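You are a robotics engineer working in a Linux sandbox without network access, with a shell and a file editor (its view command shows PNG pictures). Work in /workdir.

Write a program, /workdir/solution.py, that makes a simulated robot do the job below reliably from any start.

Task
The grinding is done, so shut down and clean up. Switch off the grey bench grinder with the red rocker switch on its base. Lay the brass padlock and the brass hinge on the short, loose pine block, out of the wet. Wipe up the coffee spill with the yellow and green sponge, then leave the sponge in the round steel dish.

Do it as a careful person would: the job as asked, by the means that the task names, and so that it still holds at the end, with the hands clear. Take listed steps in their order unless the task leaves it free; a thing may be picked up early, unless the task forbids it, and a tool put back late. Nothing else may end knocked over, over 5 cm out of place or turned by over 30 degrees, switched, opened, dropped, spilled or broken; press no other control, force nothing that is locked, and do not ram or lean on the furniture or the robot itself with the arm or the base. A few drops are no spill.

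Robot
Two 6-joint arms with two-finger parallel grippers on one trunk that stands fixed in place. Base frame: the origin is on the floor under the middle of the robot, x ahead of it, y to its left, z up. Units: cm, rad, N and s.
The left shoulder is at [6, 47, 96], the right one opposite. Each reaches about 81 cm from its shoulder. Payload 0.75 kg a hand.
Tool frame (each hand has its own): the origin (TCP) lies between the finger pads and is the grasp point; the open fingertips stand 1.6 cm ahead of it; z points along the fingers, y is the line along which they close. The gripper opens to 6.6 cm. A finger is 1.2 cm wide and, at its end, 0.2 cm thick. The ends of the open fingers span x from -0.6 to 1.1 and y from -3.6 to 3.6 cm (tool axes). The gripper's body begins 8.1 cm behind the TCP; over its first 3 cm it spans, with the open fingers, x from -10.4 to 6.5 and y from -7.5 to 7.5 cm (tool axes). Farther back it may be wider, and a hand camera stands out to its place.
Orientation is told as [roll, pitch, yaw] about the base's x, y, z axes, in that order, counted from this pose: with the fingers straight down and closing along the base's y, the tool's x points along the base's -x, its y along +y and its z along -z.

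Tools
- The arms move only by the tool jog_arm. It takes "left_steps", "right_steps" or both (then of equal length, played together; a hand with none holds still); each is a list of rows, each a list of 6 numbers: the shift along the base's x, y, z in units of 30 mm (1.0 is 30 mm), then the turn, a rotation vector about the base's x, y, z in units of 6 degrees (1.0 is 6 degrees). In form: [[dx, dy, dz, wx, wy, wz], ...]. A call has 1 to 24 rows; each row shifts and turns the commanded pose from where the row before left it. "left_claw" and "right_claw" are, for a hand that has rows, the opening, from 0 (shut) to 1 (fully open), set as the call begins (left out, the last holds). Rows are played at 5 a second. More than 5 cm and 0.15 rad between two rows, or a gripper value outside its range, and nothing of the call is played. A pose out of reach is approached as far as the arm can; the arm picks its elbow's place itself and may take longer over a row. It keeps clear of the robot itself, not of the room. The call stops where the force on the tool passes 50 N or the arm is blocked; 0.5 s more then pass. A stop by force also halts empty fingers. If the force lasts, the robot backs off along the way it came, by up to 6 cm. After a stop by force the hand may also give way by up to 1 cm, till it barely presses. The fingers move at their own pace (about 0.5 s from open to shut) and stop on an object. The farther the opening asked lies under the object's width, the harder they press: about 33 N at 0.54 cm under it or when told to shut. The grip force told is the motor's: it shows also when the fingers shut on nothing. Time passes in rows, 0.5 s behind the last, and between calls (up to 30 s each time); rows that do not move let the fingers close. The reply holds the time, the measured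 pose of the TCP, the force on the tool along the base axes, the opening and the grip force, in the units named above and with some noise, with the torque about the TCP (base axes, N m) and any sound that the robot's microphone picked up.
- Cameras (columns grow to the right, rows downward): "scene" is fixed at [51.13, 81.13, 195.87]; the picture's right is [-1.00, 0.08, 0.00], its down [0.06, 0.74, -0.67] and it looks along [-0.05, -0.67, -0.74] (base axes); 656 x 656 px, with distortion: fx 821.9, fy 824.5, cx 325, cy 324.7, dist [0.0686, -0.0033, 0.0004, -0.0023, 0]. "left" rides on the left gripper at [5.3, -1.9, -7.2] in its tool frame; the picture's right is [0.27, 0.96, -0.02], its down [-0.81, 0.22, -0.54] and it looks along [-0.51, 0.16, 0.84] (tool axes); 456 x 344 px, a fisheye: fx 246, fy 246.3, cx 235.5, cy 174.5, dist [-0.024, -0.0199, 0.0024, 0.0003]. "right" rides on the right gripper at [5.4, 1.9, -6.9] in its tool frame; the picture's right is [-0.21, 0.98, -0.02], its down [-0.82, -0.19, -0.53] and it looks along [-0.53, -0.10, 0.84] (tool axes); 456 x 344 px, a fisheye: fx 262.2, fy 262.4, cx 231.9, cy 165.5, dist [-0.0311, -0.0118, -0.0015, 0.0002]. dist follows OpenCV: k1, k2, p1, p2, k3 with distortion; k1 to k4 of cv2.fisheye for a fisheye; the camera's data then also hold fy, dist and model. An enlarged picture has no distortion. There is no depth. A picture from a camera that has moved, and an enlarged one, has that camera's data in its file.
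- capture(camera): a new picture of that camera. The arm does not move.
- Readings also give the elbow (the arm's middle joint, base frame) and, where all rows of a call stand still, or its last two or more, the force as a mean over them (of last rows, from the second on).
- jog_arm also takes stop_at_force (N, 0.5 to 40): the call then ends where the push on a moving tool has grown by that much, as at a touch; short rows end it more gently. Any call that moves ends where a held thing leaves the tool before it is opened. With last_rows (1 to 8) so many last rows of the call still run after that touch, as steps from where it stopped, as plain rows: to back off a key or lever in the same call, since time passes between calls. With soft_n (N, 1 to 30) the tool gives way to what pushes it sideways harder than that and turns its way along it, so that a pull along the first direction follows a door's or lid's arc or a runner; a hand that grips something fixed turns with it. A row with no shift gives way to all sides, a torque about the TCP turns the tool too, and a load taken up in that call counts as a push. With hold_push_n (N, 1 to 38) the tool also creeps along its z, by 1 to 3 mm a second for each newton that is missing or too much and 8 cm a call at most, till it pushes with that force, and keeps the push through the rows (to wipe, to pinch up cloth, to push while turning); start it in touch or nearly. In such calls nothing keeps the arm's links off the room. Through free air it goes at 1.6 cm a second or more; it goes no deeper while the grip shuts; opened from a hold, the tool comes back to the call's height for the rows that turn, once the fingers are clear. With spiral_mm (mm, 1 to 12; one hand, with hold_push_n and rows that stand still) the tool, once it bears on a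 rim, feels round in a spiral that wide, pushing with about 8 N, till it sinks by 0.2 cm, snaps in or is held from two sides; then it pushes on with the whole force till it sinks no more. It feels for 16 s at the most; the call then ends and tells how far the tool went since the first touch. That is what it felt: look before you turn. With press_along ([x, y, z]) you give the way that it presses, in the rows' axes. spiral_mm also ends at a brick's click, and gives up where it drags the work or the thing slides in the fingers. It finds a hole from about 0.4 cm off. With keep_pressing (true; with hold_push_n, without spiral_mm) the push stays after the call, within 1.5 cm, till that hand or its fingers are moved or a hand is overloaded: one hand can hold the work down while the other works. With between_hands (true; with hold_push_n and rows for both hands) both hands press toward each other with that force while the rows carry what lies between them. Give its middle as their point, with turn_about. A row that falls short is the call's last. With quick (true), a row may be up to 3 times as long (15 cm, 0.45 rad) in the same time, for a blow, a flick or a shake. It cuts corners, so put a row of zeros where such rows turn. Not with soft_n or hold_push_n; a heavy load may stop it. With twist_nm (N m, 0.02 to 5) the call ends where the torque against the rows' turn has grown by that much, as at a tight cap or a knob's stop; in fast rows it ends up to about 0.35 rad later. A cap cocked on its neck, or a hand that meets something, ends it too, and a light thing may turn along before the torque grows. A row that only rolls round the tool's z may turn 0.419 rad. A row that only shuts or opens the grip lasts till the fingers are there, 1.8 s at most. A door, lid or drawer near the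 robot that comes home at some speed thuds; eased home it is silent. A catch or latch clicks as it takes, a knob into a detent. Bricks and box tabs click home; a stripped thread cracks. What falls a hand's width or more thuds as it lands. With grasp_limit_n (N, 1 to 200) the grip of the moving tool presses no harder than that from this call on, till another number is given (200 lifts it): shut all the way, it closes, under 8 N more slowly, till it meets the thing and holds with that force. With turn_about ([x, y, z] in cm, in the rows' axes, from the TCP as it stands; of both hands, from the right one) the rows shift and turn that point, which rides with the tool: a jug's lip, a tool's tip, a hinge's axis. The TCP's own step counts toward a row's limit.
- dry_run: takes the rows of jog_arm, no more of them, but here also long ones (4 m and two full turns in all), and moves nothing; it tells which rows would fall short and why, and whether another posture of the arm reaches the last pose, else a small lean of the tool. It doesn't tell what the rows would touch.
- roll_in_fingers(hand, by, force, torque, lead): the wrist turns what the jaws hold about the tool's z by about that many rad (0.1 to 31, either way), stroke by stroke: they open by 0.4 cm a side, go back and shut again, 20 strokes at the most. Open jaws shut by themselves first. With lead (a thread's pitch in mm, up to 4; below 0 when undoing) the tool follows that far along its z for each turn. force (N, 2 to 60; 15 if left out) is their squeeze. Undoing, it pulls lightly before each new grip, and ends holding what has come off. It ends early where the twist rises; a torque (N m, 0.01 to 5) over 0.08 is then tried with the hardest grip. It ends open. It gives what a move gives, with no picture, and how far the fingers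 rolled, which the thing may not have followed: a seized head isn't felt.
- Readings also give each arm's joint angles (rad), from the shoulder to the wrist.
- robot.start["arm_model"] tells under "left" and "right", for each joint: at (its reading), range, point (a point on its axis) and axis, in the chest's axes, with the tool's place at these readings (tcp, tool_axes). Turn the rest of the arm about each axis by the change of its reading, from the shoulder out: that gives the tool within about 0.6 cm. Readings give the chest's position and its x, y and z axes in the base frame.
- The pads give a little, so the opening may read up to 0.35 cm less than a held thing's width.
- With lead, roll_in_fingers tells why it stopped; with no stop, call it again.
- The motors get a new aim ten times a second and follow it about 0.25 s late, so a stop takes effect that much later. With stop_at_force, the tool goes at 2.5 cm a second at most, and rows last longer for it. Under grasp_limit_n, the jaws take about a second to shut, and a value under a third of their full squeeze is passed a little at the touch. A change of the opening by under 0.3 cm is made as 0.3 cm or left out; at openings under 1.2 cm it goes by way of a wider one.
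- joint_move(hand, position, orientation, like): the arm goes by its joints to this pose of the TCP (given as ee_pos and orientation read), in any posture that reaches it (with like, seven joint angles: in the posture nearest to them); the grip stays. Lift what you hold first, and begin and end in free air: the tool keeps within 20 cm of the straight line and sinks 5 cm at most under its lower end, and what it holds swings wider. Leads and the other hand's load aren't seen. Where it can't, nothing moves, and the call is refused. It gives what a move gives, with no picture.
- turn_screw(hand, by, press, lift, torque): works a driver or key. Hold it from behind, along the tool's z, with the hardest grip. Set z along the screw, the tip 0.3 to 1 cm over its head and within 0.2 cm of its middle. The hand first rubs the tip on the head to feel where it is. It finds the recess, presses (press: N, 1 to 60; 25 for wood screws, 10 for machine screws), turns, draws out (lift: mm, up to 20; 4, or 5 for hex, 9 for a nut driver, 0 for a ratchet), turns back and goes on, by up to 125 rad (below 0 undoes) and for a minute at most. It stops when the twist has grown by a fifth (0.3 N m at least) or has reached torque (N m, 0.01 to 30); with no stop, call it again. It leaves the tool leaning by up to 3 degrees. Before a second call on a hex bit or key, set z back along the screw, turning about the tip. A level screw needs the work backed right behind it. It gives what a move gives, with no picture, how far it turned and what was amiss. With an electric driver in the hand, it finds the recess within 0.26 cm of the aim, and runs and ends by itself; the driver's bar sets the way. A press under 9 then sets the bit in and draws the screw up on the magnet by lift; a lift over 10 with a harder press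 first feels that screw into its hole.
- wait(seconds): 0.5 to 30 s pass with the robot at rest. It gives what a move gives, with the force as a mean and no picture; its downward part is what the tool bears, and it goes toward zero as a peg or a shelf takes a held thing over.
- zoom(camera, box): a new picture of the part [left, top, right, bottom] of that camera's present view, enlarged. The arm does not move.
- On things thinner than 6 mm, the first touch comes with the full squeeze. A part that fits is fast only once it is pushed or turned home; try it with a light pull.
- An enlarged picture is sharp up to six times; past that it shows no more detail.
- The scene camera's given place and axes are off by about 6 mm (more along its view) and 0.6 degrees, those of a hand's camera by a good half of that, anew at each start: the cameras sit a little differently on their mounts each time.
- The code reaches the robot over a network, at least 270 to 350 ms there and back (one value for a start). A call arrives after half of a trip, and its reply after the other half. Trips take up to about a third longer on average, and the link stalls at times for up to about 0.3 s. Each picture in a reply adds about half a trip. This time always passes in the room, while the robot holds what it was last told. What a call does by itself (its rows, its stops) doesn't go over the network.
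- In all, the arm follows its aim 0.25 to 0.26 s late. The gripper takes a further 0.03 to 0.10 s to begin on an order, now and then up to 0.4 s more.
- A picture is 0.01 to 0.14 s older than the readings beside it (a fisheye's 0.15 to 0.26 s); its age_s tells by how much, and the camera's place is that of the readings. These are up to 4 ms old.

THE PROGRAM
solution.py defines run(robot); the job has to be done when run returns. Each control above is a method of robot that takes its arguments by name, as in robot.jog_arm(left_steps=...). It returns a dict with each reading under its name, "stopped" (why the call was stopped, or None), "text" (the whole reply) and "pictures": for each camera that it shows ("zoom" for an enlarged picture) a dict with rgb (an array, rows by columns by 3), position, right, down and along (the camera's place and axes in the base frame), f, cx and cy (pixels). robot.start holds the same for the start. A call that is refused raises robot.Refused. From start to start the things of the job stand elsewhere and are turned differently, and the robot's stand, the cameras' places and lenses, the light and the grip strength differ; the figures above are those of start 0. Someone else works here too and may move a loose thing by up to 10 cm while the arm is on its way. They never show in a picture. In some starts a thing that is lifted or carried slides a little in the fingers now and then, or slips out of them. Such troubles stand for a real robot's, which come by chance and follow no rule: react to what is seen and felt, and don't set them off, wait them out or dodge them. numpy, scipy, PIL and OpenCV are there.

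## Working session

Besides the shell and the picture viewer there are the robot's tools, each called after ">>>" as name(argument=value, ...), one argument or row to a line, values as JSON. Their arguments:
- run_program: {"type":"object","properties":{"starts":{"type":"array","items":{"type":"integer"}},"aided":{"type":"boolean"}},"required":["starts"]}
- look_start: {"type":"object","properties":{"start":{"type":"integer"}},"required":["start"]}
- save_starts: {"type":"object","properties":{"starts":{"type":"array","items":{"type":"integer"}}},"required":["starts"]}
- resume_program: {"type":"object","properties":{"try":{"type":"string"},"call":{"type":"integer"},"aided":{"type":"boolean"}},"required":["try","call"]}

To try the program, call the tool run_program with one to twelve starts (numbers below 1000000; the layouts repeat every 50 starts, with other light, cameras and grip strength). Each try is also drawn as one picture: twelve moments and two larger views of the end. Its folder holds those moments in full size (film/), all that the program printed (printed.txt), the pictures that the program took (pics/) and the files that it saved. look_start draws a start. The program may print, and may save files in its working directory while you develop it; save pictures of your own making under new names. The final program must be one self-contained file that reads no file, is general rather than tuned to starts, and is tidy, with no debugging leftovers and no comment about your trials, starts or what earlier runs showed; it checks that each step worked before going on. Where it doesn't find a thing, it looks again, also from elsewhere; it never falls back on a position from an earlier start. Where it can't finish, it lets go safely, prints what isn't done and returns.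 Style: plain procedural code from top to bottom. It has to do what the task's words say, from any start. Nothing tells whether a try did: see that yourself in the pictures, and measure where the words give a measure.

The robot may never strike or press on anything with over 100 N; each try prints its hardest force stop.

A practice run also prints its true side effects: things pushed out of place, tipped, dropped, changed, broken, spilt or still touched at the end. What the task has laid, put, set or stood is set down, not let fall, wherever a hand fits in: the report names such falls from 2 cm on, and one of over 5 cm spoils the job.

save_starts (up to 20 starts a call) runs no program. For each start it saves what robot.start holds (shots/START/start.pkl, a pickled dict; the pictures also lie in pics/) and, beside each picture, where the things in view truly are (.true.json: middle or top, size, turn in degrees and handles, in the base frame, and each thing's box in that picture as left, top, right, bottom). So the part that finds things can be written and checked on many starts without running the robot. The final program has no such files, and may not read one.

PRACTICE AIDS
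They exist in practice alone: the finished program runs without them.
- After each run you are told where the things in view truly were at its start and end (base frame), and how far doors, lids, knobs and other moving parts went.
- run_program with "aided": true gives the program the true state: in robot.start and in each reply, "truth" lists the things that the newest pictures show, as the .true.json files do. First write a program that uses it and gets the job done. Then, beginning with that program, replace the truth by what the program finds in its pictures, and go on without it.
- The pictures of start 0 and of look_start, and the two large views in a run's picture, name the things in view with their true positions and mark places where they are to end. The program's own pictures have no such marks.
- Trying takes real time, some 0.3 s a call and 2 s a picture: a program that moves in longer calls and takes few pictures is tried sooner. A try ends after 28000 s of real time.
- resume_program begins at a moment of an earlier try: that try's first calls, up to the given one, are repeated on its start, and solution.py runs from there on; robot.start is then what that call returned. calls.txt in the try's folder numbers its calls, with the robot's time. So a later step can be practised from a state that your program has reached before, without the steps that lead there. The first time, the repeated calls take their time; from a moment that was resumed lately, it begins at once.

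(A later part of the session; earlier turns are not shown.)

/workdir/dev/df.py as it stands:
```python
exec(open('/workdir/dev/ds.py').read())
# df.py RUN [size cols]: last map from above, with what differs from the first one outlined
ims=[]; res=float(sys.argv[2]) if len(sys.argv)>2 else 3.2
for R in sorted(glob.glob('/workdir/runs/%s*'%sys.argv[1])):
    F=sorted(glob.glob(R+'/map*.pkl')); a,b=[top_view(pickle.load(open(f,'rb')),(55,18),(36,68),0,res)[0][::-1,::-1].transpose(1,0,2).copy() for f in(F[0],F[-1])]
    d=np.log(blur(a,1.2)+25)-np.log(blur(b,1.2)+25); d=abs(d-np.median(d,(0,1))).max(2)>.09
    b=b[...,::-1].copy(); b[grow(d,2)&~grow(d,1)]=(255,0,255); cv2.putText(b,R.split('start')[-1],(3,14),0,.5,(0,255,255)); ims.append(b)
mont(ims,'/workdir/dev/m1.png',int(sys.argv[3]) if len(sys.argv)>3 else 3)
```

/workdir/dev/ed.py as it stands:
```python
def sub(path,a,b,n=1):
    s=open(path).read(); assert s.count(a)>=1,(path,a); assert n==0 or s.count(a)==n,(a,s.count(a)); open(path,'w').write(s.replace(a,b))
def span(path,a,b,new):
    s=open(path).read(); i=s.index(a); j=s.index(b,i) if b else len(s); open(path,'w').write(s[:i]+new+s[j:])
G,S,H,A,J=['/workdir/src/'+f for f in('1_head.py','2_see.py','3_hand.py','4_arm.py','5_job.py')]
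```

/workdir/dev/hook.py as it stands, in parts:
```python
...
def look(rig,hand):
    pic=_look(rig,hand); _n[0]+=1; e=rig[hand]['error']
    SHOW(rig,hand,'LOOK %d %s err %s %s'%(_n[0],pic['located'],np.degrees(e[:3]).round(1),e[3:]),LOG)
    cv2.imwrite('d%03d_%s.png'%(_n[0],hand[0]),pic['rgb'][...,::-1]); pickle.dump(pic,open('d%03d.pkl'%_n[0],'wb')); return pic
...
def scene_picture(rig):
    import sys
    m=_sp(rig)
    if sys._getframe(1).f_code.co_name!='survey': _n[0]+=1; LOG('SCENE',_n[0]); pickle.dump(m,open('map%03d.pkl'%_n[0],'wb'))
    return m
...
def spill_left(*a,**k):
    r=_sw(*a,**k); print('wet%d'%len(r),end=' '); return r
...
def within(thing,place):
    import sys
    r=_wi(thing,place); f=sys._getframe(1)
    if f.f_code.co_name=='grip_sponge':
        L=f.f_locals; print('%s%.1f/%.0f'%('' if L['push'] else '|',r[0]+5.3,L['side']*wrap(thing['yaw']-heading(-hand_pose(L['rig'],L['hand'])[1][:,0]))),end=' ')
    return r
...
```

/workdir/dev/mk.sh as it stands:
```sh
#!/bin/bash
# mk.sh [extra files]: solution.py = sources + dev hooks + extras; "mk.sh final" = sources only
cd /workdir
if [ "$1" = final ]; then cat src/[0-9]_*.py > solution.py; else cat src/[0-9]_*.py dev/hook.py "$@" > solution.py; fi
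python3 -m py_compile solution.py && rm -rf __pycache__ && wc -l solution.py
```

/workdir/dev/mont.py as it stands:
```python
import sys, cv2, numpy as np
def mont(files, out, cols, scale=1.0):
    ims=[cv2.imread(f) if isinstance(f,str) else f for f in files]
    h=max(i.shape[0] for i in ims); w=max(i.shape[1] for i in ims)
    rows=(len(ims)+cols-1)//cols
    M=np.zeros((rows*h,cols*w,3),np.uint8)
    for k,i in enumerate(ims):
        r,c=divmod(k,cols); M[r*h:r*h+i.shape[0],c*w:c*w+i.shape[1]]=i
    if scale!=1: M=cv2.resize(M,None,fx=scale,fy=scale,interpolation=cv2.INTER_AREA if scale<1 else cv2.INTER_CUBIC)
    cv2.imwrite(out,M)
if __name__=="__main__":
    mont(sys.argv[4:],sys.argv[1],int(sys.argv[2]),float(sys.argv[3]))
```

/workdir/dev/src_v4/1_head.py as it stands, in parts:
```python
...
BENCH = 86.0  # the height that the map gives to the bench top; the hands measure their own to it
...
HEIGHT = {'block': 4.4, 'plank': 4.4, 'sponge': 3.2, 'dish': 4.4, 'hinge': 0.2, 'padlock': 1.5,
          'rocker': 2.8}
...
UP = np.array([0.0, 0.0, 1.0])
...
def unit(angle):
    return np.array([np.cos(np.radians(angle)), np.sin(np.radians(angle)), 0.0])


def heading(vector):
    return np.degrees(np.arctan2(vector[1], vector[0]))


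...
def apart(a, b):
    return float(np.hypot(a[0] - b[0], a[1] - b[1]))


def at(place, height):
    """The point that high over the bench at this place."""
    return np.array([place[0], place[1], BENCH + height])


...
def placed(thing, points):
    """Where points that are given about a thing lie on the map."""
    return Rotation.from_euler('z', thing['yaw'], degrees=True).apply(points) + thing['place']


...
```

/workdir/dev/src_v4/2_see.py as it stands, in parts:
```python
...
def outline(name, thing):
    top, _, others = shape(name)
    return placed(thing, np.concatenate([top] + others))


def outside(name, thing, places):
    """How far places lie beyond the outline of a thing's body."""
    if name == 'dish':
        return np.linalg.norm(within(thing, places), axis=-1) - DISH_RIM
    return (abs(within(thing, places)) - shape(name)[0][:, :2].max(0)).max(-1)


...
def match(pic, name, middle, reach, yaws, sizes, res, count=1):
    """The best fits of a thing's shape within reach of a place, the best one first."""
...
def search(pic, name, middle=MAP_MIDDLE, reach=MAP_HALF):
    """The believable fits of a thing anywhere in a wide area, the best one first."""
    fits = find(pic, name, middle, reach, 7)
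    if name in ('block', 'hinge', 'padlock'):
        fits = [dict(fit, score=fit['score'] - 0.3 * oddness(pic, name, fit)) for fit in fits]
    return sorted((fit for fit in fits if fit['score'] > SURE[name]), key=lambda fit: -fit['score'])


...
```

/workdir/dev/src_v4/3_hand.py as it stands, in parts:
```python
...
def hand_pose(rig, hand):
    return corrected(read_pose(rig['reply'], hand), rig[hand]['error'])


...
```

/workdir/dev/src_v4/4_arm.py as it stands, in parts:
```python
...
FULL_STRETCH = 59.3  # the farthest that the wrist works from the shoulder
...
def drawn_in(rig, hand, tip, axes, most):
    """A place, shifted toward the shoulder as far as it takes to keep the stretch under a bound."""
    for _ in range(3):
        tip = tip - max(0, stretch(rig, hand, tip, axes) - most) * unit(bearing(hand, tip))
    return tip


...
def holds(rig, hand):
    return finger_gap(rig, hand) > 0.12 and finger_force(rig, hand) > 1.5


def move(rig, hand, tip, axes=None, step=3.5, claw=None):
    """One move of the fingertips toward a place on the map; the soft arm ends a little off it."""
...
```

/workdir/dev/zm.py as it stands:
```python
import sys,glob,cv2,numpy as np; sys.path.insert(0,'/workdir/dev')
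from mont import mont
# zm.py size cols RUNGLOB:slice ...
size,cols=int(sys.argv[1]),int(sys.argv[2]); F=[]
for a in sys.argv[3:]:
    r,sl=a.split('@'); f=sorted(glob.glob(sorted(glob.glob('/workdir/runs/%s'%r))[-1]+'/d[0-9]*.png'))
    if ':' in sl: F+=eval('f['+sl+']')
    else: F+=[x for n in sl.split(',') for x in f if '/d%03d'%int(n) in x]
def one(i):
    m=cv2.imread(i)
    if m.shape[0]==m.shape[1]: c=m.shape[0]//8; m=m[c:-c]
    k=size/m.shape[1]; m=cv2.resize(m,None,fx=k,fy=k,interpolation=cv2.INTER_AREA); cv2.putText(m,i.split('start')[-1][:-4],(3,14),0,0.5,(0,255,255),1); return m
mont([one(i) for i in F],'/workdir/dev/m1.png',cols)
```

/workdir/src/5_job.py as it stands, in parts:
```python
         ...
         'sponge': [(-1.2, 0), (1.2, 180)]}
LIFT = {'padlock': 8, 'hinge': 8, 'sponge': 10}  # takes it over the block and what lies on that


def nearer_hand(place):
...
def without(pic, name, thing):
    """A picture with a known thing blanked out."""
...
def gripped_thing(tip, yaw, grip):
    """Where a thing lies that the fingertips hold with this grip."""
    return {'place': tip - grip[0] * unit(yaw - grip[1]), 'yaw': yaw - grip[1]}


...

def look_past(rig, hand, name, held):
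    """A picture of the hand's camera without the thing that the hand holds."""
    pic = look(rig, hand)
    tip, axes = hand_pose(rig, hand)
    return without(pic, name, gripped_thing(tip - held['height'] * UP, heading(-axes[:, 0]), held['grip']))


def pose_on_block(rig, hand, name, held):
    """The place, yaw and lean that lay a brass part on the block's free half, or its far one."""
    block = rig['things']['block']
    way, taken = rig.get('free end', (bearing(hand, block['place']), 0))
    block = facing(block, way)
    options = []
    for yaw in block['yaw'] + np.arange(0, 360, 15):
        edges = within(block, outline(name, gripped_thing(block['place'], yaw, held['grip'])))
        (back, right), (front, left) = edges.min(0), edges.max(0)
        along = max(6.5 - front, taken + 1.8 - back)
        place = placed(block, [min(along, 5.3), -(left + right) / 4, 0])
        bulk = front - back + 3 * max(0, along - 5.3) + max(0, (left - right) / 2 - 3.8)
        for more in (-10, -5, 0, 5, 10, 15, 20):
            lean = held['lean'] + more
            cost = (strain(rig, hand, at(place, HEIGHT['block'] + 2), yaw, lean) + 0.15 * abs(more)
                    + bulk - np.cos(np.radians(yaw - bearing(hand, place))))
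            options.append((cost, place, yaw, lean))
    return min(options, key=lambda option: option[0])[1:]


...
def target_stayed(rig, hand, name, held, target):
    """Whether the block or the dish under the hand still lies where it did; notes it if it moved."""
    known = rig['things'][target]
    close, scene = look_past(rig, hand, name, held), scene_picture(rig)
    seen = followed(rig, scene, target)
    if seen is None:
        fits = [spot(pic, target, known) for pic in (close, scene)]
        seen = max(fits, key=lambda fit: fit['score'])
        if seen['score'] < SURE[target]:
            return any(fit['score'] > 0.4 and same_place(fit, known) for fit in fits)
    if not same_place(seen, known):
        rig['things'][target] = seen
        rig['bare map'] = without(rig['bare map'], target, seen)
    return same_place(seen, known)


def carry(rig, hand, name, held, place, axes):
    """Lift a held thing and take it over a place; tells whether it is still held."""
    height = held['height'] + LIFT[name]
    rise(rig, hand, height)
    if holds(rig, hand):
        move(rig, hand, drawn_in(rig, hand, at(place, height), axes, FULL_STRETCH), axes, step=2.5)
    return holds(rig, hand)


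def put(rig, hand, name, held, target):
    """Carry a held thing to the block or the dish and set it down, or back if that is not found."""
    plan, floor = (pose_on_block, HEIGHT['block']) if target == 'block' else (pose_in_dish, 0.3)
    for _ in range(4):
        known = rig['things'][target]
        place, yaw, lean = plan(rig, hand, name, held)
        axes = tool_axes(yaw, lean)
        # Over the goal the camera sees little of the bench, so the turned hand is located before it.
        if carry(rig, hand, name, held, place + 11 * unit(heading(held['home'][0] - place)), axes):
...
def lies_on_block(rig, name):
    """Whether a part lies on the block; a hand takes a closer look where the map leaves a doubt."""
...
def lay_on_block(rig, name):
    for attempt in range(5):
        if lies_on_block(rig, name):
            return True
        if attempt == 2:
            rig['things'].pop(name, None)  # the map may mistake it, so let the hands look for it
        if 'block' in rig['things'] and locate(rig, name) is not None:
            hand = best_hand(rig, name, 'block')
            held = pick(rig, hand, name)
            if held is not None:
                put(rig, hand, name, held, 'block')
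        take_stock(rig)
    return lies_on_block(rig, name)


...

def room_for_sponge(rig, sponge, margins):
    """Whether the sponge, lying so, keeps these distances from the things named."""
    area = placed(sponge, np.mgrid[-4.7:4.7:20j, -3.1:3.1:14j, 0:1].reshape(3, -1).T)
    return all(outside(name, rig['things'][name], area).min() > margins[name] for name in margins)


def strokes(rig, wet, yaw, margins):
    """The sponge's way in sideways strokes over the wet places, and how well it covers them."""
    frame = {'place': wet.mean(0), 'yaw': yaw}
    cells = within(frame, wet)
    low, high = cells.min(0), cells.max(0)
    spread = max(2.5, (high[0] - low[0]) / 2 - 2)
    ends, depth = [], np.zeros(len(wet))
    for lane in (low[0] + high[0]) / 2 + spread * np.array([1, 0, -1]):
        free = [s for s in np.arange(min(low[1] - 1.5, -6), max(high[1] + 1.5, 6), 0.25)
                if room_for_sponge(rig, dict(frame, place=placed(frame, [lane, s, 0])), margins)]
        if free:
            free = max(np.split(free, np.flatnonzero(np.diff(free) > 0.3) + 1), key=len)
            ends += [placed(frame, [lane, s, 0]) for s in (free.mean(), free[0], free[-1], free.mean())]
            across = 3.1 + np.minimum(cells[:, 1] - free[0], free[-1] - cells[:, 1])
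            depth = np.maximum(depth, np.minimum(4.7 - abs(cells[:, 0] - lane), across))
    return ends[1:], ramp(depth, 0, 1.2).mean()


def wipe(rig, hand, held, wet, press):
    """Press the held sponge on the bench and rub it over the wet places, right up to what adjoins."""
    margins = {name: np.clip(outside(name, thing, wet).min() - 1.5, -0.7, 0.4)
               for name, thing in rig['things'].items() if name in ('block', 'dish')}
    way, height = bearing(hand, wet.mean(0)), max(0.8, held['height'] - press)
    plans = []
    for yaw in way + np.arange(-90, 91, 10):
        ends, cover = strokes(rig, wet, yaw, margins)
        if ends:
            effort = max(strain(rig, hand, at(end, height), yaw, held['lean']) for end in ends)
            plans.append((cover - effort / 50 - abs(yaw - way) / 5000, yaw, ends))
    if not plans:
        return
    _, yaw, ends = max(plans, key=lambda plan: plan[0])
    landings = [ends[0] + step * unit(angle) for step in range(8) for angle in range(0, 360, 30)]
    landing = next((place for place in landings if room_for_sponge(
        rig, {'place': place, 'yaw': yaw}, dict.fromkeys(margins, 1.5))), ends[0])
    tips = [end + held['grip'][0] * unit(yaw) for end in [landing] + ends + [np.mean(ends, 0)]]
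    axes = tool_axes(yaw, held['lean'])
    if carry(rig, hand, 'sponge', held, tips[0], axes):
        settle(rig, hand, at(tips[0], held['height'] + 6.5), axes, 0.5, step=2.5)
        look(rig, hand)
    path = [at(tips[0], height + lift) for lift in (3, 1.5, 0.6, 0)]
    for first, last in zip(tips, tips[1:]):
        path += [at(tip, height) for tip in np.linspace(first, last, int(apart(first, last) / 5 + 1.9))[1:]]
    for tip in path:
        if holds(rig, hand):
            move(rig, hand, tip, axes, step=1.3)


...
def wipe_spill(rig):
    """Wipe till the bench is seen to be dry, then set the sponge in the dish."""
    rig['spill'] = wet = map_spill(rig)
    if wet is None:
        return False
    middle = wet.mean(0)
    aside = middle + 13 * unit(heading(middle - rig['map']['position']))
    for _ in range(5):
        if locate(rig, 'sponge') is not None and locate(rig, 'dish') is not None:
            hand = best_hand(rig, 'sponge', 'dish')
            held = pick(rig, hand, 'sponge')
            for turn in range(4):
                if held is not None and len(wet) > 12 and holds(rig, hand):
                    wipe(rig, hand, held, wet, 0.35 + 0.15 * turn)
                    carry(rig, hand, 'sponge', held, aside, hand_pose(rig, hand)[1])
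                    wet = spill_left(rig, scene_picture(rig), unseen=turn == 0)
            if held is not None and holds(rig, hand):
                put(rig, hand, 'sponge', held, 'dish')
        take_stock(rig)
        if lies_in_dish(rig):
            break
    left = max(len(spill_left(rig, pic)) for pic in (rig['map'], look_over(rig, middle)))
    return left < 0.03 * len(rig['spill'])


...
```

```bash
cd /workdir && awk '/lies_on_block padlock -> True/,/SEARCH|search_bench/' runs/042_start34/log.txt | cut -c1-260 | head -44; ls runs/042_start34/film | head -20; grep -n "" runs/042_start34/calls.txt | sed -n '128,150p' | cut -c1-160
```

```text
> lies_on_block padlock -> True
> lies_on_block hinge -> False
  hover_over[23] t200 l [24.87 34.73  9.4 ] r22.5 ylS [51.4 25.7  1.2] W32.5 F [ 0. -1.  5.] gap 6.6 0.1 
LOOK 25 True err [ 3.7 -4.3 -0.1] [0.35 2.23 0.33] t200 l [25.84 35.48 10.24] r22.9 ylS [51.4 27.3  1.6] W32.5 F [ 0. -1.  5.] gap 6.6 0.1 
> spot hinge -> {pla=[29.6 37.9 86. ] yaw=50.00 siz=0.96 sco=1.06}
  hover_over[3] t202 l [28.51 36.81  5.51] r24.7 ylS [49.9 24.8  0.3] W29.9 F [-1. -1.  7.] gap 6.6 0.1 
LOOK 26 True err [ 3.9 -3.7 -0.9] [0.2  2.37 0.04] t202 l [28.35 36.95  5.22] r24.5 ylS [49.2 24.6  1. ] W29.9 F [-1. -1.  7.] gap 6.6 0.1 
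> spot hinge -> {pla=[29.6 37.9 86. ] yaw=50.00 siz=0.96 sco=1.14}
> hover_over left hinge -> ((0,0),25)
  grip_brass[3] t205 l [28.43 37.03  5.12] r24.5 ylS [49.4 24.6  0.9] W29.9 F [ 1. -3.  6.] gap 2.81 0.1 
  grip_brass[4] t207 l [29.53 37.72  2.16] r25.3 ylS [50.  24.9  0.1] W28.6 F [-0. -1.  8.] gap 2.81 0.2 
LOOK 27 True err [ 3.7 -3.4 -1.5] [ 0.09  2.29 -0.01] t207 l [29.43 37.64  2.11] r25.2 ylS [49.4 24.5  0.2] W28.6 F [-0. -1.  8.] gap 2.81 0.2 
  creep[2] t209 l [29.53 37.89  1.74] r25.2 ylS [49.9 24.9 -0.1] W28.3 F [-0. -1.  7.] gap 2.81 0.1 
  creep[2] t210 l [29.51 37.97  1.49] r25.2 ylS [50.  24.9 -0.1] W28.1 F [ 0. -1.  7.] gap 2.81 0.0 
  creep[2] t212 l [29.52 38.09  1.16] r25.2 ylS [50.1 25.3 -0.1] W27.9 F [ 1. -1.  7.] gap 2.81 0.1 
  creep[2] t213 l [29.51 38.03  0.99] r25.2 ylS [50.1 25.1 -0.1] W27.9 F [-2. -2. 10.] gap 2.81 0.8 
  creep[2] t214 l [29.56 37.96  0.96] r25.2 ylS [50.  25.  -0.3] W27.9 F [-2. -0. 16.] gap 2.81 0.8 
> creep ended [0.06 0.02 0.53] clicks 1
  grip_brass[3] t216 l [29.66 37.98  0.98] r25.3 ylS [49.7 25.3 -0.4] W27.9 F [-1. -3. 20.] gap 0.53 32.3 
> pick left hinge -> {gri=(0,0) lea=25 hei=0.98 hom=([29.7 38.  87. ],arr3)}
> pose_on_block left hinge -> ([39.9  7.4 86. ],335.30,25)
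  rise[6] t219 l [29.66 37.69  8.35] r25.4 ylS [50.1 24.9  0.4] W32.0 F [-4.  4. -4.] gap 0.0 24.3 ['heard: thud', 'stopped in row 6 (left hand): the held thing left the tool; the commanded pose is now the measured one']
> put left hinge block -> None
  rise[4] t221 l [29.72 37.68 10.75] r25.5 ylS [50.3 25.1  0.7] W33.6 F [ 3. -1. -8.] gap 0.0 24.0 
  park[22] t226 l [ 9.07 20.87 22.63] r26.3 ylS [-83.   -2.   -1.3] W44.4 F [-1. 11. -9.] gap 0.0 24.6 
SURVEY 29
> take_stock -> {spo={pla=[ 46.2 -30.3  86. ] yaw=141.30 siz=1.02 sco=1.66} dis={pla=[ 64.9 -23.5  86. ] yaw=0 siz=1.02 sco=1.43} blo={pla=[38.5  4.4 86. ] yaw=65.30 siz=1.02 sco=0.82}}
  look_over[11] t239 l [34.87  9.38 12.35] r47.4 ylS [-52.6  14.1   0.2] W49.6 F [-10.  11.  -2.] gap 6.58 0.1 
LOOK 30 True err [ 3.5 -3.3  0.6] [-0.53  2.18 -1.02] t239 l [34.25  9.26 11.34] r47.1 ylS [-50.6  14.3  -0. ] W49.6 F [-10.  11.  -2.] gap 6.58 0.1 
  park[12] t243 l [ 9.14 20.89 22.83] r26.3 ylS [-83.    0.4  -0.5] W44.8 F [  4. -12.   6.] gap 6.58 0.1 
> lies_on_block hinge -> False
  search_bench[6] t246 l [19.93 22.74 22.43] r28.0 ylS [-60.3   0.5  -0.1] W45.9 F [-6.  9. -7.] gap 6.58 0.1 
00_0s.png
01_39s.png
02_58s.png
03_90s.png
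04_107s.png
05_144s.png
06_172s.png
07_226s.png
08_265s.png
09_351s.png
10_414s.png
11_495s.png
128:128 211.7 s jog_arm
129:129 212.9 s jog_arm
130:130 214.2 s jog_arm
131:131 214.6 s zoom
132:132 216.4 s jog_arm
133:133 219.1 s jog_arm
134:134 220.7 s jog_arm
135:135 226.0 s jog_arm
136:136 226.3 s zoom
137:137 226.8 s zoom
138:138 227.4 s zoom
139:139 228.0 s zoom
140:140 238.6 s jog_arm
141:141 239.0 s capture
142:142 242.8 s jog_arm
143:143 245.5 s jog_arm
144:144 245.8 s capture
145:145 248.4 s jog_arm
146:146 248.7 s capture
147:147 250.9 s jog_arm
148:148 251.2 s capture
149:149 253.9 s jog_arm
150:150 254.2 s capture
```

```bash
cd /workdir && cat > dev/t51.py <<'EOF'
import glob,re,numpy as np
for R in sorted(glob.glob('/workdir/runs/0[34]*_start*')):
    try: L=open(R+'/log.txt').read().split('\n')
    except: continue
    last=None
    for i,l in enumerate(L):
        g=re.match(r'> pick (\w+) (\w+) -> \{',l)
        if g: last=g[2]; home=np.array(re.search(r'hom=\(\[([^\]]*)\]',l)[1].split(),float)
        if 'left the tool' in l:
            g=re.match(r'\s+(\w+)\[(\d+)\] t\d+ \w \[([^\]]*)\] r\S+ ylS \[([^\]]*)\].*gap (\S+) (\S+)',l)
            if float(g[5])>0.2 and float(g[6])>1.5: continue
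            p=np.array(g[3].split(),float); y=np.array(g[4].split(),float)
            nx=None
            for m in L[i:]:
                if m.startswith('> take_stock') or m.startswith('> list_things'):
                    h=re.search((last or 'xxx')[:3]+r'=\{pla=\[([^\]]*)\] yaw=(\S+)',m)
                    if h: nx=np.array(h[1].split(),float); break
                if m.startswith('> spot %s'%last):
                    h=re.search(r'pla=\[([^\]]*)\] yaw=(\S+)',m); nx=np.array(h[1].split(),float); break
            d=None
            if nx is not None:
                a=np.radians(y[0]); v=(nx-p)[:2]; d=np.round([v@[np.cos(a),np.sin(a)],v@[-np.sin(a),np.cos(a)]],1)
            print(R[14:],last,g[1],re.search(r'row (\d+)',l)[1],'/',g[2],'at',p,'yl',y[:2],'fell along/across',d,'yaw',h[2] if nx is not None else None,'thud' in l)
EOF
python3 dev/t51.py; python3 dev/zm.py 400 3 '042_start34@25,27,28'
```

```text
030_start25 padlock rise 7 / 7 at [44.46 19.67  8.27] yl [47.2 20.4] fell along/across [-1.1 -0.7] yaw 54.70 False
034_start21 hinge rise 7 / 7 at [34.65 13.04  7.94] yl [-19.9  24.2] fell along/across [-3.1 -1. ] yaw 151.30 False
035_start54 padlock rise 7 / 7 at [43.35 12.51  7.82] yl [-3.8 29.5] fell along/across [0.1 0.3] yaw 174.70 False
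035_start6 padlock rise 7 / 7 at [44.2   9.69  7.92] yl [30.2 30. ] fell along/across [1.2 0.1] yaw 26.00 False
035_start6 padlock rise 7 / 7 at [45.35 10.1   8.  ] yl [28.8 29.9] fell along/across [1.  0.3] yaw 26.00 False
037_start22 padlock put 8 / 32 at [37.25 27.52  8.14] yl [11.4 28.5] fell along/across [3.1 0.6] yaw 278.70 False
040_start27 hinge creep 3 / 3 at [46.99 10.49  5.42] yl [-35.6  25.3] fell along/across None yaw None False
042_start118 padlock rise 6 / 6 at [34.71 22.67  7.84] yl [-121.2   29.6] fell along/across [0.  0.1] yaw 60.00 False
042_start118 padlock rise 6 / 6 at [34.82 22.68  8.16] yl [-120.6   29.7] fell along/across [-1.2 -0.3] yaw 48.70 False
042_start121 hinge rise 6 / 6 at [34.14 13.8   7.81] yl [-19.6  24.2] fell along/across [-1.3 -0.1] yaw 158.70 False
042_start34 padlock rise 6 / 6 at [34.9  25.88  7.88] yl [-14.7  29.7] fell along/across [0.4 0.4] yaw 141.40 False
042_start34 hinge rise 6 / 6 at [29.66 37.69  8.35] yl [50.1 24.9] fell along/across None yaw None True
```

```bash
cd /workdir && python3 - <<'EOF'
exec(open('dev/ed.py').read())
sub(J,"LIFT = {'padlock': 8, 'hinge': 8, 'sponge': 10}  # takes it over the block and what lies on that\n",
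"""LIFT = {'padlock': 8, 'hinge': 8, 'sponge': 10}  # takes it over the block and what lies on that
INSIDE = 39.0  # this far ahead of the robot, a held thing is well within the bench's front edge
""")
span(J,"def look_past(","def pose_on_block(",'''def held_thing(rig, hand, held):
    tip, axes = hand_pose(rig, hand)
    return gripped_thing(tip - held['height'] * UP, heading(-axes[:, 0]), held['grip'])


def room_for(rig, name, thing, margins):
    """Whether a thing, lying so, keeps these distances from the others named."""
    edges = within(thing, outline(name, thing))
    (back, right), (front, left) = edges.min(0), edges.max(0)
    area = placed(thing, np.mgrid[back:front:20j, right:left:14j, 0:1].reshape(3, -1).T)
    return all(outside(other, rig['things'][other], area).min() > margins[other] for other in margins)


''')
sub(J,"""    close, scene = look_past(rig, hand, name, held), scene_picture(rig)
""","""    close = without(look(rig, hand), name, held_thing(rig, hand, held))
    scene = scene_picture(rig)
""")
span(J,"def carry(","def put(",'''def shift_inward(rig, name, thing):
    """A short way past its tall neighbours that takes a thing away from the bench's front edge."""
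    margins = {other: 0.6 for other in rig['things'] if HEIGHT[other] > 3}
    free = [np.zeros(3)]
    for way in range(-60, 61, 20):
        for step in range(1, 8):
            if not room_for(rig, name, dict(thing, place=thing['place'] + step * unit(way)), margins):
                break
            free.append(step * unit(way))
    return max(free, key=lambda shift: min(thing['place'][0] + shift[0], INSIDE) - np.linalg.norm(shift) / 5)


def carry(rig, hand, name, held, place, axes):
    """Lift a held thing and take it toward a place, over the bench; tells whether it is still held."""
    height = held['height'] + LIFT[name]
    poses = [([max(place[0], INSIDE), place[1]], axes)]
    tip, present = hand_pose(rig, hand)
    if tip[2] < BENCH + height - 1:
        poses.insert(0, (tip + shift_inward(rig, name, held_thing(rig, hand, held)), present))
    for goal, turned in poses:
        if holds(rig, hand):
            move(rig, hand, drawn_in(rig, hand, at(goal, height), turned, FULL_STRETCH), turned, step=2.3)
    return holds(rig, hand)


''')
span(J,"def room_for_sponge(","def strokes(","")
sub(J,"room_for_sponge(rig, dict(frame,","room_for(rig, 'sponge', dict(frame,")
sub(J,"""    landing = next((place for place in landings if room_for_sponge(
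        rig, {'place': place, 'yaw': yaw}, dict.fromkeys(margins, 1.5))), ends[0])
""","""    roomy = dict.fromkeys(margins, 1.5)
    landing = next((place for place in landings
                    if room_for(rig, 'sponge', {'place': place, 'yaw': yaw}, roomy)), ends[0])
""")
sub(J,"""    aside = middle + 13 * unit(heading(middle - rig['map']['position']))
""","""    aside = max((middle + 13 * unit(way) for way in range(0, 360, 15)),  # there the hand hides little
                key=lambda place: apart(place, rig['map']['position']) + 3 * min(place[0], INSIDE))
""")
sub(J,"""                    carry(rig, hand, 'sponge', held, aside, hand_pose(rig, hand)[1])
                    wet = spill_left(rig, scene_picture(rig), unseen=turn == 0)
""","""                    if carry(rig, hand, 'sponge', held, aside, hand_pose(rig, hand)[1]):
                        wet = spill_left(rig, scene_picture(rig), unseen=turn == 0)
""")
sub(J,"""    for attempt in range(5):
        if lies_on_block(rig, name):
            return True
        if attempt == 2:
""","""    for attempt in range(7):
        if lies_on_block(rig, name):
            return True
        if attempt % 3 == 2:
""")
EOF
dev/mk.sh; python3 dev/df.py 042 2.6 4
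```

```text
1600 solution.py
```

View /workdir/dev/m1.png

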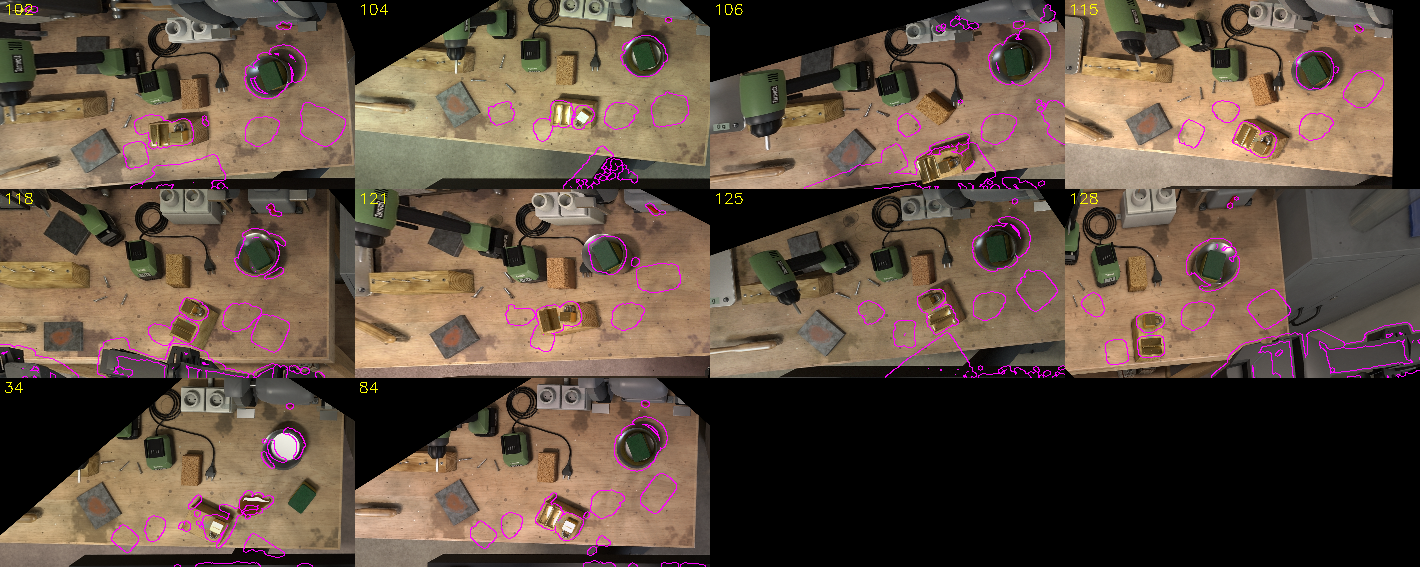

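>>> run_program(
  starts=[34,130,133,135,139,168,178,163],
)

```text
start 34: the program ran to its end; ended at 387 s after 229 calls; force stops 0; side effects: none; picture: runs/043_start34/film.png
truly, at the start (base frame, cm): bench grinder switch middle [80.9, -27.4, 89.8], turned to 7.0 degrees (shut -7.0, open 7.0); padlock middle [33.9, 24.0, 87.8], turned 76.0 degrees; pine block middle [37.7, 3.7, 89.2], turned 66.0 degrees; hinge middle [31.5, 34.5, 87.3], turned -39.0 degrees; sponge middle [46.7, -31.7, 88.6]; steel parts dish middle [65.2, -25.1, 89.2], turned 0.0 degrees; bench charger plug middle [56.2, 2.9, 87.7], turned -101.0 degrees; sanding block middle [57.0, 9.6, 88.5], turned -3.0 degrees; thick screw middle [57.4, 30.0, 87.3], turned 22.0 degrees; bench battery charger middle [63.9, 21.0, 89.5], turned -83.0 degrees; steel plate middle [43.1, 44.8, 87.4], turned -149.0 degrees; thick screw middle [58.2, 35.3, 87.3], turned -43.0 degrees; driver chuck middle [65.2, 33.1, 106.0], turned to 0.0 degrees (shut 0.0, open 360.0)
truly, at the end (base frame, cm): bench grinder switch middle [80.9, -27.4, 89.8], turned to -7.0 degrees (shut -7.0, open 7.0); padlock middle [36.6, -1.3, 92.2], turned 66.0 degrees; pine block middle [37.6, 3.2, 89.2], turned 65.0 degrees; hinge middle [39.9, 3.5, 91.7], turned -115.0 degrees; sponge middle [64.9, -25.0, 89.0]; steel parts dish middle [64.8, -24.7, 89.2], turned 2.0 degrees
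truly, parts that move: bench grinder switch turns from -7 (shut) to 7 (open) degrees: 7 at the start, -7 to 7 on the way, -7 at the end; driver chuck turns from 0 (shut) to 360 (open) degrees: 0 at the start, 0 to 0 on the way, 0 at the end; bench grinder wheels turns from 0 (shut) to 180 (open) degrees: 570998 at the start, 570998 to 1.3141e+06 on the way, 1.3141e+06 at the end; right started screw slides from 0 (shut) to 22 (open) mm: 0 at the start, 0 to 0 on the way, 0 at the end; driver trigger slides from 0 (shut) to 7 (open) mm: -0 at the start, -0 to -0 on the way, -0 at the end; middle workbench drawer slides from 0 (shut) to 515 (open) mm: 0 at the start, 0 to 0 on the way, 0 at the end; driver pack gauge button slides from 0 (shut) to 2 (open) mm: -0 at the start, -0 to -0 on the way, -0 at the end
dish1 P0.00 l:pad T1 P1.40 H0.62 l:hin T1 H1.29 |2.3/1 4.3/0 LEFT(grip_sponge 3.8 8N) r:spo LEFT(wipe 3.8 7N) wet3 T1 g0.00 wet0 wet0 P1.40 H1.29 All done.

start 130: the program ran to its end; ended at 372 s after 218 calls; force stops 0; side effects: none; picture: runs/043_start130/film.png
truly, at the start (base frame, cm): bench grinder switch middle [78.7, -24.8, 89.1], turned to 7.0 degrees (shut -7.0, open 7.0); padlock middle [47.4, 24.1, 87.1], turned 178.0 degrees; pine block middle [33.8, 13.8, 88.5], turned -130.0 degrees; hinge middle [30.4, 32.3, 86.7], turned 43.0 degrees; sponge middle [50.9, -23.3, 88.0]; steel parts dish middle [65.8, -16.9, 88.6], turned 110.0 degrees; sanding block middle [55.6, 12.1, 87.8], turned 1.0 degrees; thick screw middle [54.5, 32.6, 86.7], turned 53.0 degrees; driver chuck middle [59.3, 34.3, 105.3], turned to 0.0 degrees (shut 0.0, open 360.0); measuring jug middle [68.7, -59.1, 97.6], turned -52.0 degrees; bench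 charger plug middle [62.8, 0.7, 87.0], turned -79.0 degrees; bench battery charger middle [61.8, 23.7, 88.8], turned -84.0 degrees; thick screw middle [49.3, 42.5, 86.7], turned -4.0 degrees
truly, at the end (base frame, cm): bench grinder switch middle [78.7, -24.8, 89.2], turned to -7.0 degrees (shut -7.0, open 7.0); padlock middle [30.9, 10.5, 91.5], turned 49.0 degrees; pine block middle [33.9, 14.0, 88.5], turned -130.0 degrees; hinge middle [35.0, 14.9, 91.1], turned -130.0 degrees; sponge middle [65.9, -16.7, 88.4]; steel parts dish middle [65.8, -16.9, 88.6], turned 110.0 degrees
truly, parts that move: bench grinder switch turns from -7 (shut) to 7 (open) degrees: 7 at the start, -7 to 7 on the way, -7 at the end; driver chuck turns from 0 (shut) to 360 (open) degrees: 0 at the start, 0 to 0 on the way, 0 at the end; bench grinder wheels turns from 0 (shut) to 180 (open) degrees: 628459 at the start, 628459 to 1.15988e+06 on the way, 1.15988e+06 at the end; driver pack gauge button slides from 0 (shut) to 2 (open) mm: -0 at the start, -0 to -0 on the way, -0 at the end; driver trigger slides from 0 (shut) to 7 (open) mm: -0 at the start, -0 to -0 on the way, -0 at the end
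P0.00 l:pad T1 P1.45 H0.53 l:hin T1 H1.56 |2.1/-4 3.0/3 4.0/3 LEFT(grip_sponge 4.0 7N) r:spo wet0 T1 g0.00 wet0 wet0 P1.46 H1.56 All done.

start 133: the program ran to its end; ended at 353 s after 214 calls; force stops 1, the hardest at 50 N; side effects: none; picture: runs/043_start133/film.png
truly, at the start (base frame, cm): bench grinder switch middle [76.7, -23.4, 89.4], turned to 7.0 degrees (shut -7.0, open 7.0); padlock middle [45.7, 26.3, 87.3], turned 109.0 degrees; pine block middle [37.5, 13.1, 88.8], turned 34.0 degrees; hinge middle [36.3, 29.1, 86.9], turned -140.0 degrees; sponge middle [47.3, -34.5, 88.2]; steel parts dish middle [56.5, -18.8, 88.8], turned -130.0 degrees; sanding block middle [54.5, 13.8, 88.1], turned 12.0 degrees; bench charger plug middle [55.9, 7.1, 87.3], turned -87.0 degrees; bench battery charger middle [60.5, 25.4, 89.1], turned -84.0 degrees; thick screw middle [55.5, 33.7, 86.9], turned 45.0 degrees; thick screw middle [49.8, 40.2, 86.9], turned -46.0 degrees; steel plate middle [33.1, 49.5, 87.0], turned -98.0 degrees; thick screw middle [46.4, 46.4, 86.9], turned -125.0 degrees; driver chuck middle [55.4, 49.2, 105.6], turned to 0.0 degrees (shut 0.0, open 360.0); cordless driver middle [62.6, 43.7, 99.6], turned 53.0 degrees
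truly, at the end (base frame, cm): bench grinder switch middle [76.7, -23.4, 89.4], turned to -7.0 degrees (shut -7.0, open 7.0); padlock middle [41.6, 16.2, 91.7], turned 34.0 degrees; pine block middle [37.9, 13.4, 88.8], turned 34.0 degrees; hinge middle [34.2, 10.7, 91.3], turned -146.0 degrees; sponge middle [56.5, -18.7, 88.6]; steel parts dish middle [56.5, -18.8, 88.8], turned -130.0 degrees; steel plate middle [33.1, 49.5, 87.0], turned -98.0 degrees
truly, parts that move: bench grinder switch turns from -7 (shut) to 7 (open) degrees: 7 at the start, -7 to 7 on the way, -7 at the end; driver chuck turns from 0 (shut) to 360 (open) degrees: 0 at the start, 0 to 0 on the way, 0 at the end; bench grinder wheels turns from 0 (shut) to 180 (open) degrees: 538234 at the start, 538234 to 1.09235e+06 on the way, 1.09235e+06 at the end; driver trigger slides from 0 (shut) to 7 (open) mm: -0 at the start, -0 to -0 on the way, -0 at the end; driver pack gauge button slides from 0 (shut) to 2 (open) mm: -0 at the start, -0 to -0 on the way, -0 at the end
STOP in creep t44 r [ 75.45 -24.47   3.17] r73.0 ylS [18.  49.1 -0. ] W58.1 F [18.  6.  2.] gap 0.0 0.0 ['heard: click', 'stops so far: 1, the hardest at 50 N', 'stopped in row 2 (right hand): the force on the tool passed its limit at 50 N (the readings are from after the stop); the commanded pose is now the measured one']
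P0.26 l:pad T1 P1.50 H0.52 l:hin T1 H1.53 |1.9/-0 2.6/3 4.4/-1 LEFT(grip_sponge 3.8 8N) r:spo wet0 T1 g0.00 wet0 wet0 P1.50 H1.54 All done.

start 135: the program ran to its end; ended at 465 s after 266 calls; force stops 0; side effects: none; picture: runs/043_start135/film.png
truly, at the start (base frame, cm): bench grinder switch middle [85.1, -35.4, 88.6], turned to 7.0 degrees (shut -7.0, open 7.0); padlock middle [39.1, 6.5, 86.5], turned -29.0 degrees; pine block middle [44.5, -6.3, 88.0], turned 109.0 degrees; hinge middle [38.2, 17.3, 86.1], turned -149.0 degrees; sponge middle [46.8, -41.0, 87.4]; steel parts dish middle [71.1, -32.7, 88.0], turned -16.0 degrees; thick screw middle [50.1, 24.8, 86.1], turned 6.0 degrees; sanding block middle [60.3, -0.7, 87.3], turned 4.0 degrees; thick screw middle [47.1, 30.0, 86.1], turned -19.0 degrees; bench charger plug middle [60.8, -6.1, 86.5], turned -88.0 degrees; steel plate middle [37.3, 36.8, 86.2], turned -98.0 degrees; bench battery charger middle [63.2, 11.1, 88.3], turned -78.0 degrees; driver chuck middle [57.1, 32.2, 104.8], turned to 0.0 degrees (shut 0.0, open 360.0); thick screw middle [60.5, 20.8, 86.1], turned 9.0 degrees; driver trigger middle [63.7, 30.6, 100.4], slid to -0.0 (shut 0.0, open 0.7)
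truly, at the end (base frame, cm): bench grinder switch middle [85.1, -35.4, 88.6], turned to -7.0 degrees (shut -7.0, open 7.0); padlock middle [44.9, -10.5, 90.9], turned 64.0 degrees; pine block middle [44.5, -6.3, 88.0], turned 109.0 degrees; hinge middle [42.9, -2.9, 90.5], turned -162.0 degrees; sponge middle [70.6, -32.0, 87.8]; steel parts dish middle [70.4, -31.8, 88.0], turned -11.0 degrees; steel plate middle [37.3, 36.8, 86.2], turned -98.0 degrees; thick screw middle [47.1, 30.0, 86.1], turned -19.0 degrees
truly, parts that move: bench grinder switch turns from -7 (shut) to 7 (open) degrees: 7 at the start, -7 to 7 on the way, -7 at the end; driver chuck turns from 0 (shut) to 360 (open) degrees: 0 at the start, 0 to 0 on the way, 0 at the end; driver trigger slides from 0 (shut) to 7 (open) mm: -0 at the start, -0 to -0 on the way, -0 at the end; bench grinder wheels turns from 0 (shut) to 180 (open) degrees: 593983 at the start, 593983 to 1.34974e+06 on the way, 1.34974e+06 at the end; right started screw slides from 0 (shut) to 22 (open) mm: 0 at the start, 0 to 0 on the way, 0 at the end; middle started screw slides from 0 (shut) to 22 (open) mm: 0 at the start, 0 to 0 on the way, 0 at the end; left started screw slides from 0 (shut) to 22 (open) mm: 0 at the start, 0 to 0 on the way, 0 at the end; kitchen scale tare button slides from 0 (shut) to 2 (open) mm: -0 at the start, -0 to -0 on the way, -0 at the end
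dish1 P0.43 HAND P0.31 SEARCH l:pad T1 P1.28 H0.48 l:hin T1 H1.32 |2.4/-0 3.1/-3 3.8/4 LEFT(grip_sponge 3.8 8N) r:spo wet0 T1 g0.00 wet0 wet0 P1.28 H1.32 All done.

start 139: the program ran to its end; ended at 403 s after 245 calls; force stops 0; side effects: none; picture: runs/043_start139/film.png
truly, at the start (base frame, cm): bench grinder switch middle [83.1, 22.4, 88.5], turned to 7.0 degrees (shut -7.0, open 7.0); padlock middle [46.9, 64.9, 86.5], turned -23.0 degrees; pine block middle [31.6, 49.8, 87.9], turned -121.0 degrees; hinge middle [43.4, 55.6, 86.0], turned 25.0 degrees; sponge middle [43.4, 13.6, 87.3]; steel parts dish middle [62.0, 36.5, 87.9], turned -6.0 degrees; sanding block middle [55.3, 54.9, 87.2], turned 20.0 degrees; thick screw middle [50.3, 73.6, 86.0], turned 37.0 degrees; bench battery charger middle [59.4, 68.0, 88.2], turned -75.0 degrees; bench charger plug middle [64.4, 45.6, 86.4], turned -80.0 degrees; steel plate middle [35.4, 87.6, 86.1], turned -88.0 degrees; driver chuck middle [58.3, 85.5, 104.7], turned to 0.0 degrees (shut 0.0, open 360.0)
truly, at the end (base frame, cm): bench grinder switch middle [83.1, 22.4, 88.5], turned to -7.0 degrees (shut -7.0, open 7.0); padlock middle [34.6, 53.3, 90.9], turned -121.0 degrees; pine block middle [31.6, 49.8, 87.9], turned -121.0 degrees; hinge middle [30.6, 48.1, 90.4], turned 59.0 degrees; sponge middle [61.9, 37.1, 87.7]; steel parts dish middle [61.8, 36.9, 87.9], turned -13.0 degrees
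truly, parts that move: bench grinder switch turns from -7 (shut) to 7 (open) degrees: 7 at the start, -7 to 7 on the way, -7 at the end; driver chuck turns from 0 (shut) to 360 (open) degrees: 0 at the start, 0 to 0 on the way, 0 at the end; bench grinder wheels turns from 0 (shut) to 180 (open) degrees: 557275 at the start, 557275 to 1.43369e+06 on the way, 1.43369e+06 at the end; driver trigger slides from 0 (shut) to 7 (open) mm: -0 at the start, -0 to -0 on the way, -0 at the end; driver pack gauge button slides from 0 (shut) to 2 (open) mm: -0 at the start, -0 to -0 on the way, -0 at the end
dish1 P0.57 l:pad T1 P1.45 H0.62 l:hin T1 H1.37 |2.3/-0 4.3/1 l:spo wet0 T1 g0.00 wet0 wet0 P1.47 H1.38 All done.

start 168: the program ran to its end; ended at 485 s after 274 calls; force stops 0; side effects: none; picture: runs/043_start168/film.png
truly, at the start (base frame, cm): bench grinder switch middle [80.9, -20.3, 89.5], turned to 7.0 degrees (shut -7.0, open 7.0); padlock middle [35.7, 23.9, 87.5], turned -32.0 degrees; pine block middle [38.5, 9.0, 88.9], turned 155.0 degrees; hinge middle [31.2, 41.5, 87.0], turned 12.0 degrees; sponge middle [35.4, -18.4, 88.3]; steel parts dish middle [63.8, -15.4, 88.9], turned 179.0 degrees; sanding block middle [59.0, 16.2, 88.2], turned 0.0 degrees; thick screw middle [49.3, 38.0, 87.0], turned -21.0 degrees; bench charger plug middle [61.9, 6.9, 87.4], turned -88.0 degrees; bench battery charger middle [62.7, 27.8, 89.2], turned -82.0 degrees; thick screw middle [49.3, 46.9, 87.0], turned -67.0 degrees; thick screw middle [56.0, 45.0, 87.0], turned 23.0 degrees; driver chuck middle [67.8, 39.0, 105.7], turned to 0.0 degrees (shut 0.0, open 360.0)
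truly, at the end (base frame, cm): bench grinder switch middle [80.9, -20.3, 89.5], turned to -7.0 degrees (shut -7.0, open 7.0); padlock middle [42.4, 7.7, 91.9], turned -23.0 degrees; pine block middle [37.8, 9.2, 88.9], turned 155.0 degrees; hinge middle [34.3, 10.7, 91.4], turned 156.0 degrees; sponge middle [59.1, -18.5, 88.7]; steel parts dish middle [59.0, -18.2, 88.9], turned -178.0 degrees
truly, parts that move: bench grinder switch turns from -7 (shut) to 7 (open) degrees: 7 at the start, -7 to 7 on the way, -7 at the end; driver chuck turns from 0 (shut) to 360 (open) degrees: 0 at the start, 0 to 0 on the way, 0 at the end; bench grinder wheels turns from 0 (shut) to 180 (open) degrees: 645954 at the start, 645954 to 1.45048e+06 on the way, 1.45048e+06 at the end; right started screw slides from 0 (shut) to 22 (open) mm: 0 at the start, 0 to 0 on the way, 0 at the end; driver trigger slides from 0 (shut) to 7 (open) mm: -0 at the start, -0 to -0 on the way, -0 at the end; middle started screw slides from 0 (shut) to 22 (open) mm: 0 at the start, 0 to 0 on the way, 0 at the end; left started screw slides from 0 (shut) to 22 (open) mm: 0 at the start, 0 to 0 on the way, 0 at the end; driver pack gauge button slides from 0 (shut) to 2 (open) mm: -0 at the start, -0 to -0 on the way, -0 at the end
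dish1 P0.00 HAND P0.42 SEARCH l:pad T1 P1.12 H0.44 l:hin LEFT(carry 0.0 24N) H0.41 l:hin T1 H1.28 |2.0/-0 3.7/3 LEFT(grip_sponge 3.8 8N) r:spo wet0 T1 g0.00 wet0 wet0 P1.12 H1.29 All done.

start 178: the program ran to its end; ended at 439 s after 250 calls; force stops 0; side effects: none; picture: runs/043_start178/film.png
truly, at the start (base frame, cm): bench grinder switch middle [81.8, 25.9, 89.7], turned to 7.0 degrees (shut -7.0, open 7.0); padlock middle [45.3, 75.7, 87.7], turned 128.0 degrees; pine block middle [32.2, 56.5, 89.1], turned -175.0 degrees; hinge middle [28.4, 65.7, 87.3], turned -82.0 degrees; sponge middle [43.2, 11.0, 88.6]; steel parts dish middle [58.4, 33.1, 89.2], turned -179.0 degrees
truly, at the end (base frame, cm): bench grinder switch middle [81.8, 25.9, 89.8], turned to -7.0 degrees (shut -7.0, open 7.0); padlock middle [36.8, 56.4, 92.1], turned -175.0 degrees; pine block middle [32.2, 56.5, 89.1], turned -175.0 degrees; hinge middle [29.6, 56.3, 91.7], turned 5.0 degrees; sponge middle [57.8, 32.9, 89.0]; steel parts dish middle [57.8, 32.8, 89.2], turned 174.0 degrees
truly, parts that move: bench grinder switch turns from -7 (shut) to 7 (open) degrees: 7 at the start, -7 to 7 on the way, -7 at the end; bench grinder wheels turns from 0 (shut) to 180 (open) degrees: 577173 at the start, 577173 to 1.46898e+06 on the way, 1.46898e+06 at the end; driver chuck turns from 0 (shut) to 360 (open) degrees: 0 at the start, 0 to 0 on the way, 0 at the end; driver trigger slides from 0 (shut) to 7 (open) mm: -0 at the start, -0 to -0 on the way, -0 at the end; driver pack gauge button slides from 0 (shut) to 2 (open) mm: -0 at the start, -0 to -0 on the way, -0 at the end; middle workbench drawer slides from 0 (shut) to 515 (open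) mm: 0 at the start, 0 to 0 on the way, 0 at the end
dish1 P0.40 l:pad T1 P1.22 H0.61 l:hin T1 H1.20 |2.2/0 3.8/3 LEFT(grip_sponge 3.8 8N) l:spo wet0 T1 g0.25 g0.27 g0.01 wet0 wet0 P1.23 H1.20 All done.

start 163: the program ran to its end; ended at 433 s after 261 calls; force stops 0; side effects: none; picture: runs/043_start163/film.png
truly, at the start (base frame, cm): bench grinder switch middle [84.1, -27.1, 87.8], turned to 7.0 degrees (shut -7.0, open 7.0); padlock middle [43.4, 14.9, 85.8], turned -73.0 degrees; pine block middle [31.0, 2.9, 87.2], turned 3.0 degrees; hinge middle [33.3, 18.7, 85.4], turned 21.0 degrees; sponge middle [42.9, -34.4, 86.6]; steel parts dish middle [65.8, -23.6, 87.2], turned -14.0 degrees; sanding block middle [58.3, 6.7, 86.5], turned 6.0 degrees; bench charger plug middle [60.0, -1.0, 85.7], turned -80.0 degrees; thick screw middle [48.4, 31.2, 85.4], turned -16.0 degrees; bench battery charger middle [60.8, 18.6, 87.5], turned -76.0 degrees; thick screw middle [49.2, 33.7, 85.4], turned -48.0 degrees; thick screw middle [55.5, 29.2, 85.4], turned 40.0 degrees; driver chuck middle [59.3, 36.2, 104.0], turned to 0.0 degrees (shut 0.0, open 360.0)
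truly, at the end (base frame, cm): bench grinder switch middle [84.1, -27.1, 87.8], turned to -7.0 degrees (shut -7.0, open 7.0); padlock middle [35.1, 2.2, 90.2], turned -177.0 degrees; pine block middle [30.4, 2.9, 87.2], turned 3.0 degrees; hinge middle [28.0, 2.6, 89.8], turned 3.0 degrees; sponge middle [65.2, -22.9, 87.0]; steel parts dish middle [65.1, -23.0, 87.2], turned -6.0 degrees; steel plate middle [36.4, 47.0, 85.4], turned -41.0 degrees
truly, parts that move: bench grinder switch turns from -7 (shut) to 7 (open) degrees: 7 at the start, -7 to 7 on the way, -7 at the end; driver chuck turns from 0 (shut) to 360 (open) degrees: 0 at the start, 0 to 0 on the way, 0 at the end; bench grinder wheels turns from 0 (shut) to 180 (open) degrees: 584892 at the start, 584892 to 1.42409e+06 on the way, 1.42409e+06 at the end; driver trigger slides from 0 (shut) to 7 (open) mm: -0 at the start, -0 to -0 on the way, -0 at the end; right started screw slides from 0 (shut) to 22 (open) mm: 0 at the start, 0 to 0 on the way, 0 at the end; middle started screw slides from 0 (shut) to 22 (open) mm: 0 at the start, 0 to 0 on the way, 0 at the end; driver pack gauge button slides from 0 (shut) to 2 (open) mm: -0 at the start, -0 to -0 on the way, -0 at the end
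dish1 P0.38 l:pad LEFT(rise 0.0 25N) P0.40 l:pad T1 P1.33 H0.51 l:hin T1 H1.37 |2.6/2 3.7/2 r:spo wet0 T1 g0.00 wet0 wet0 P1.34 H1.38 All done.
```

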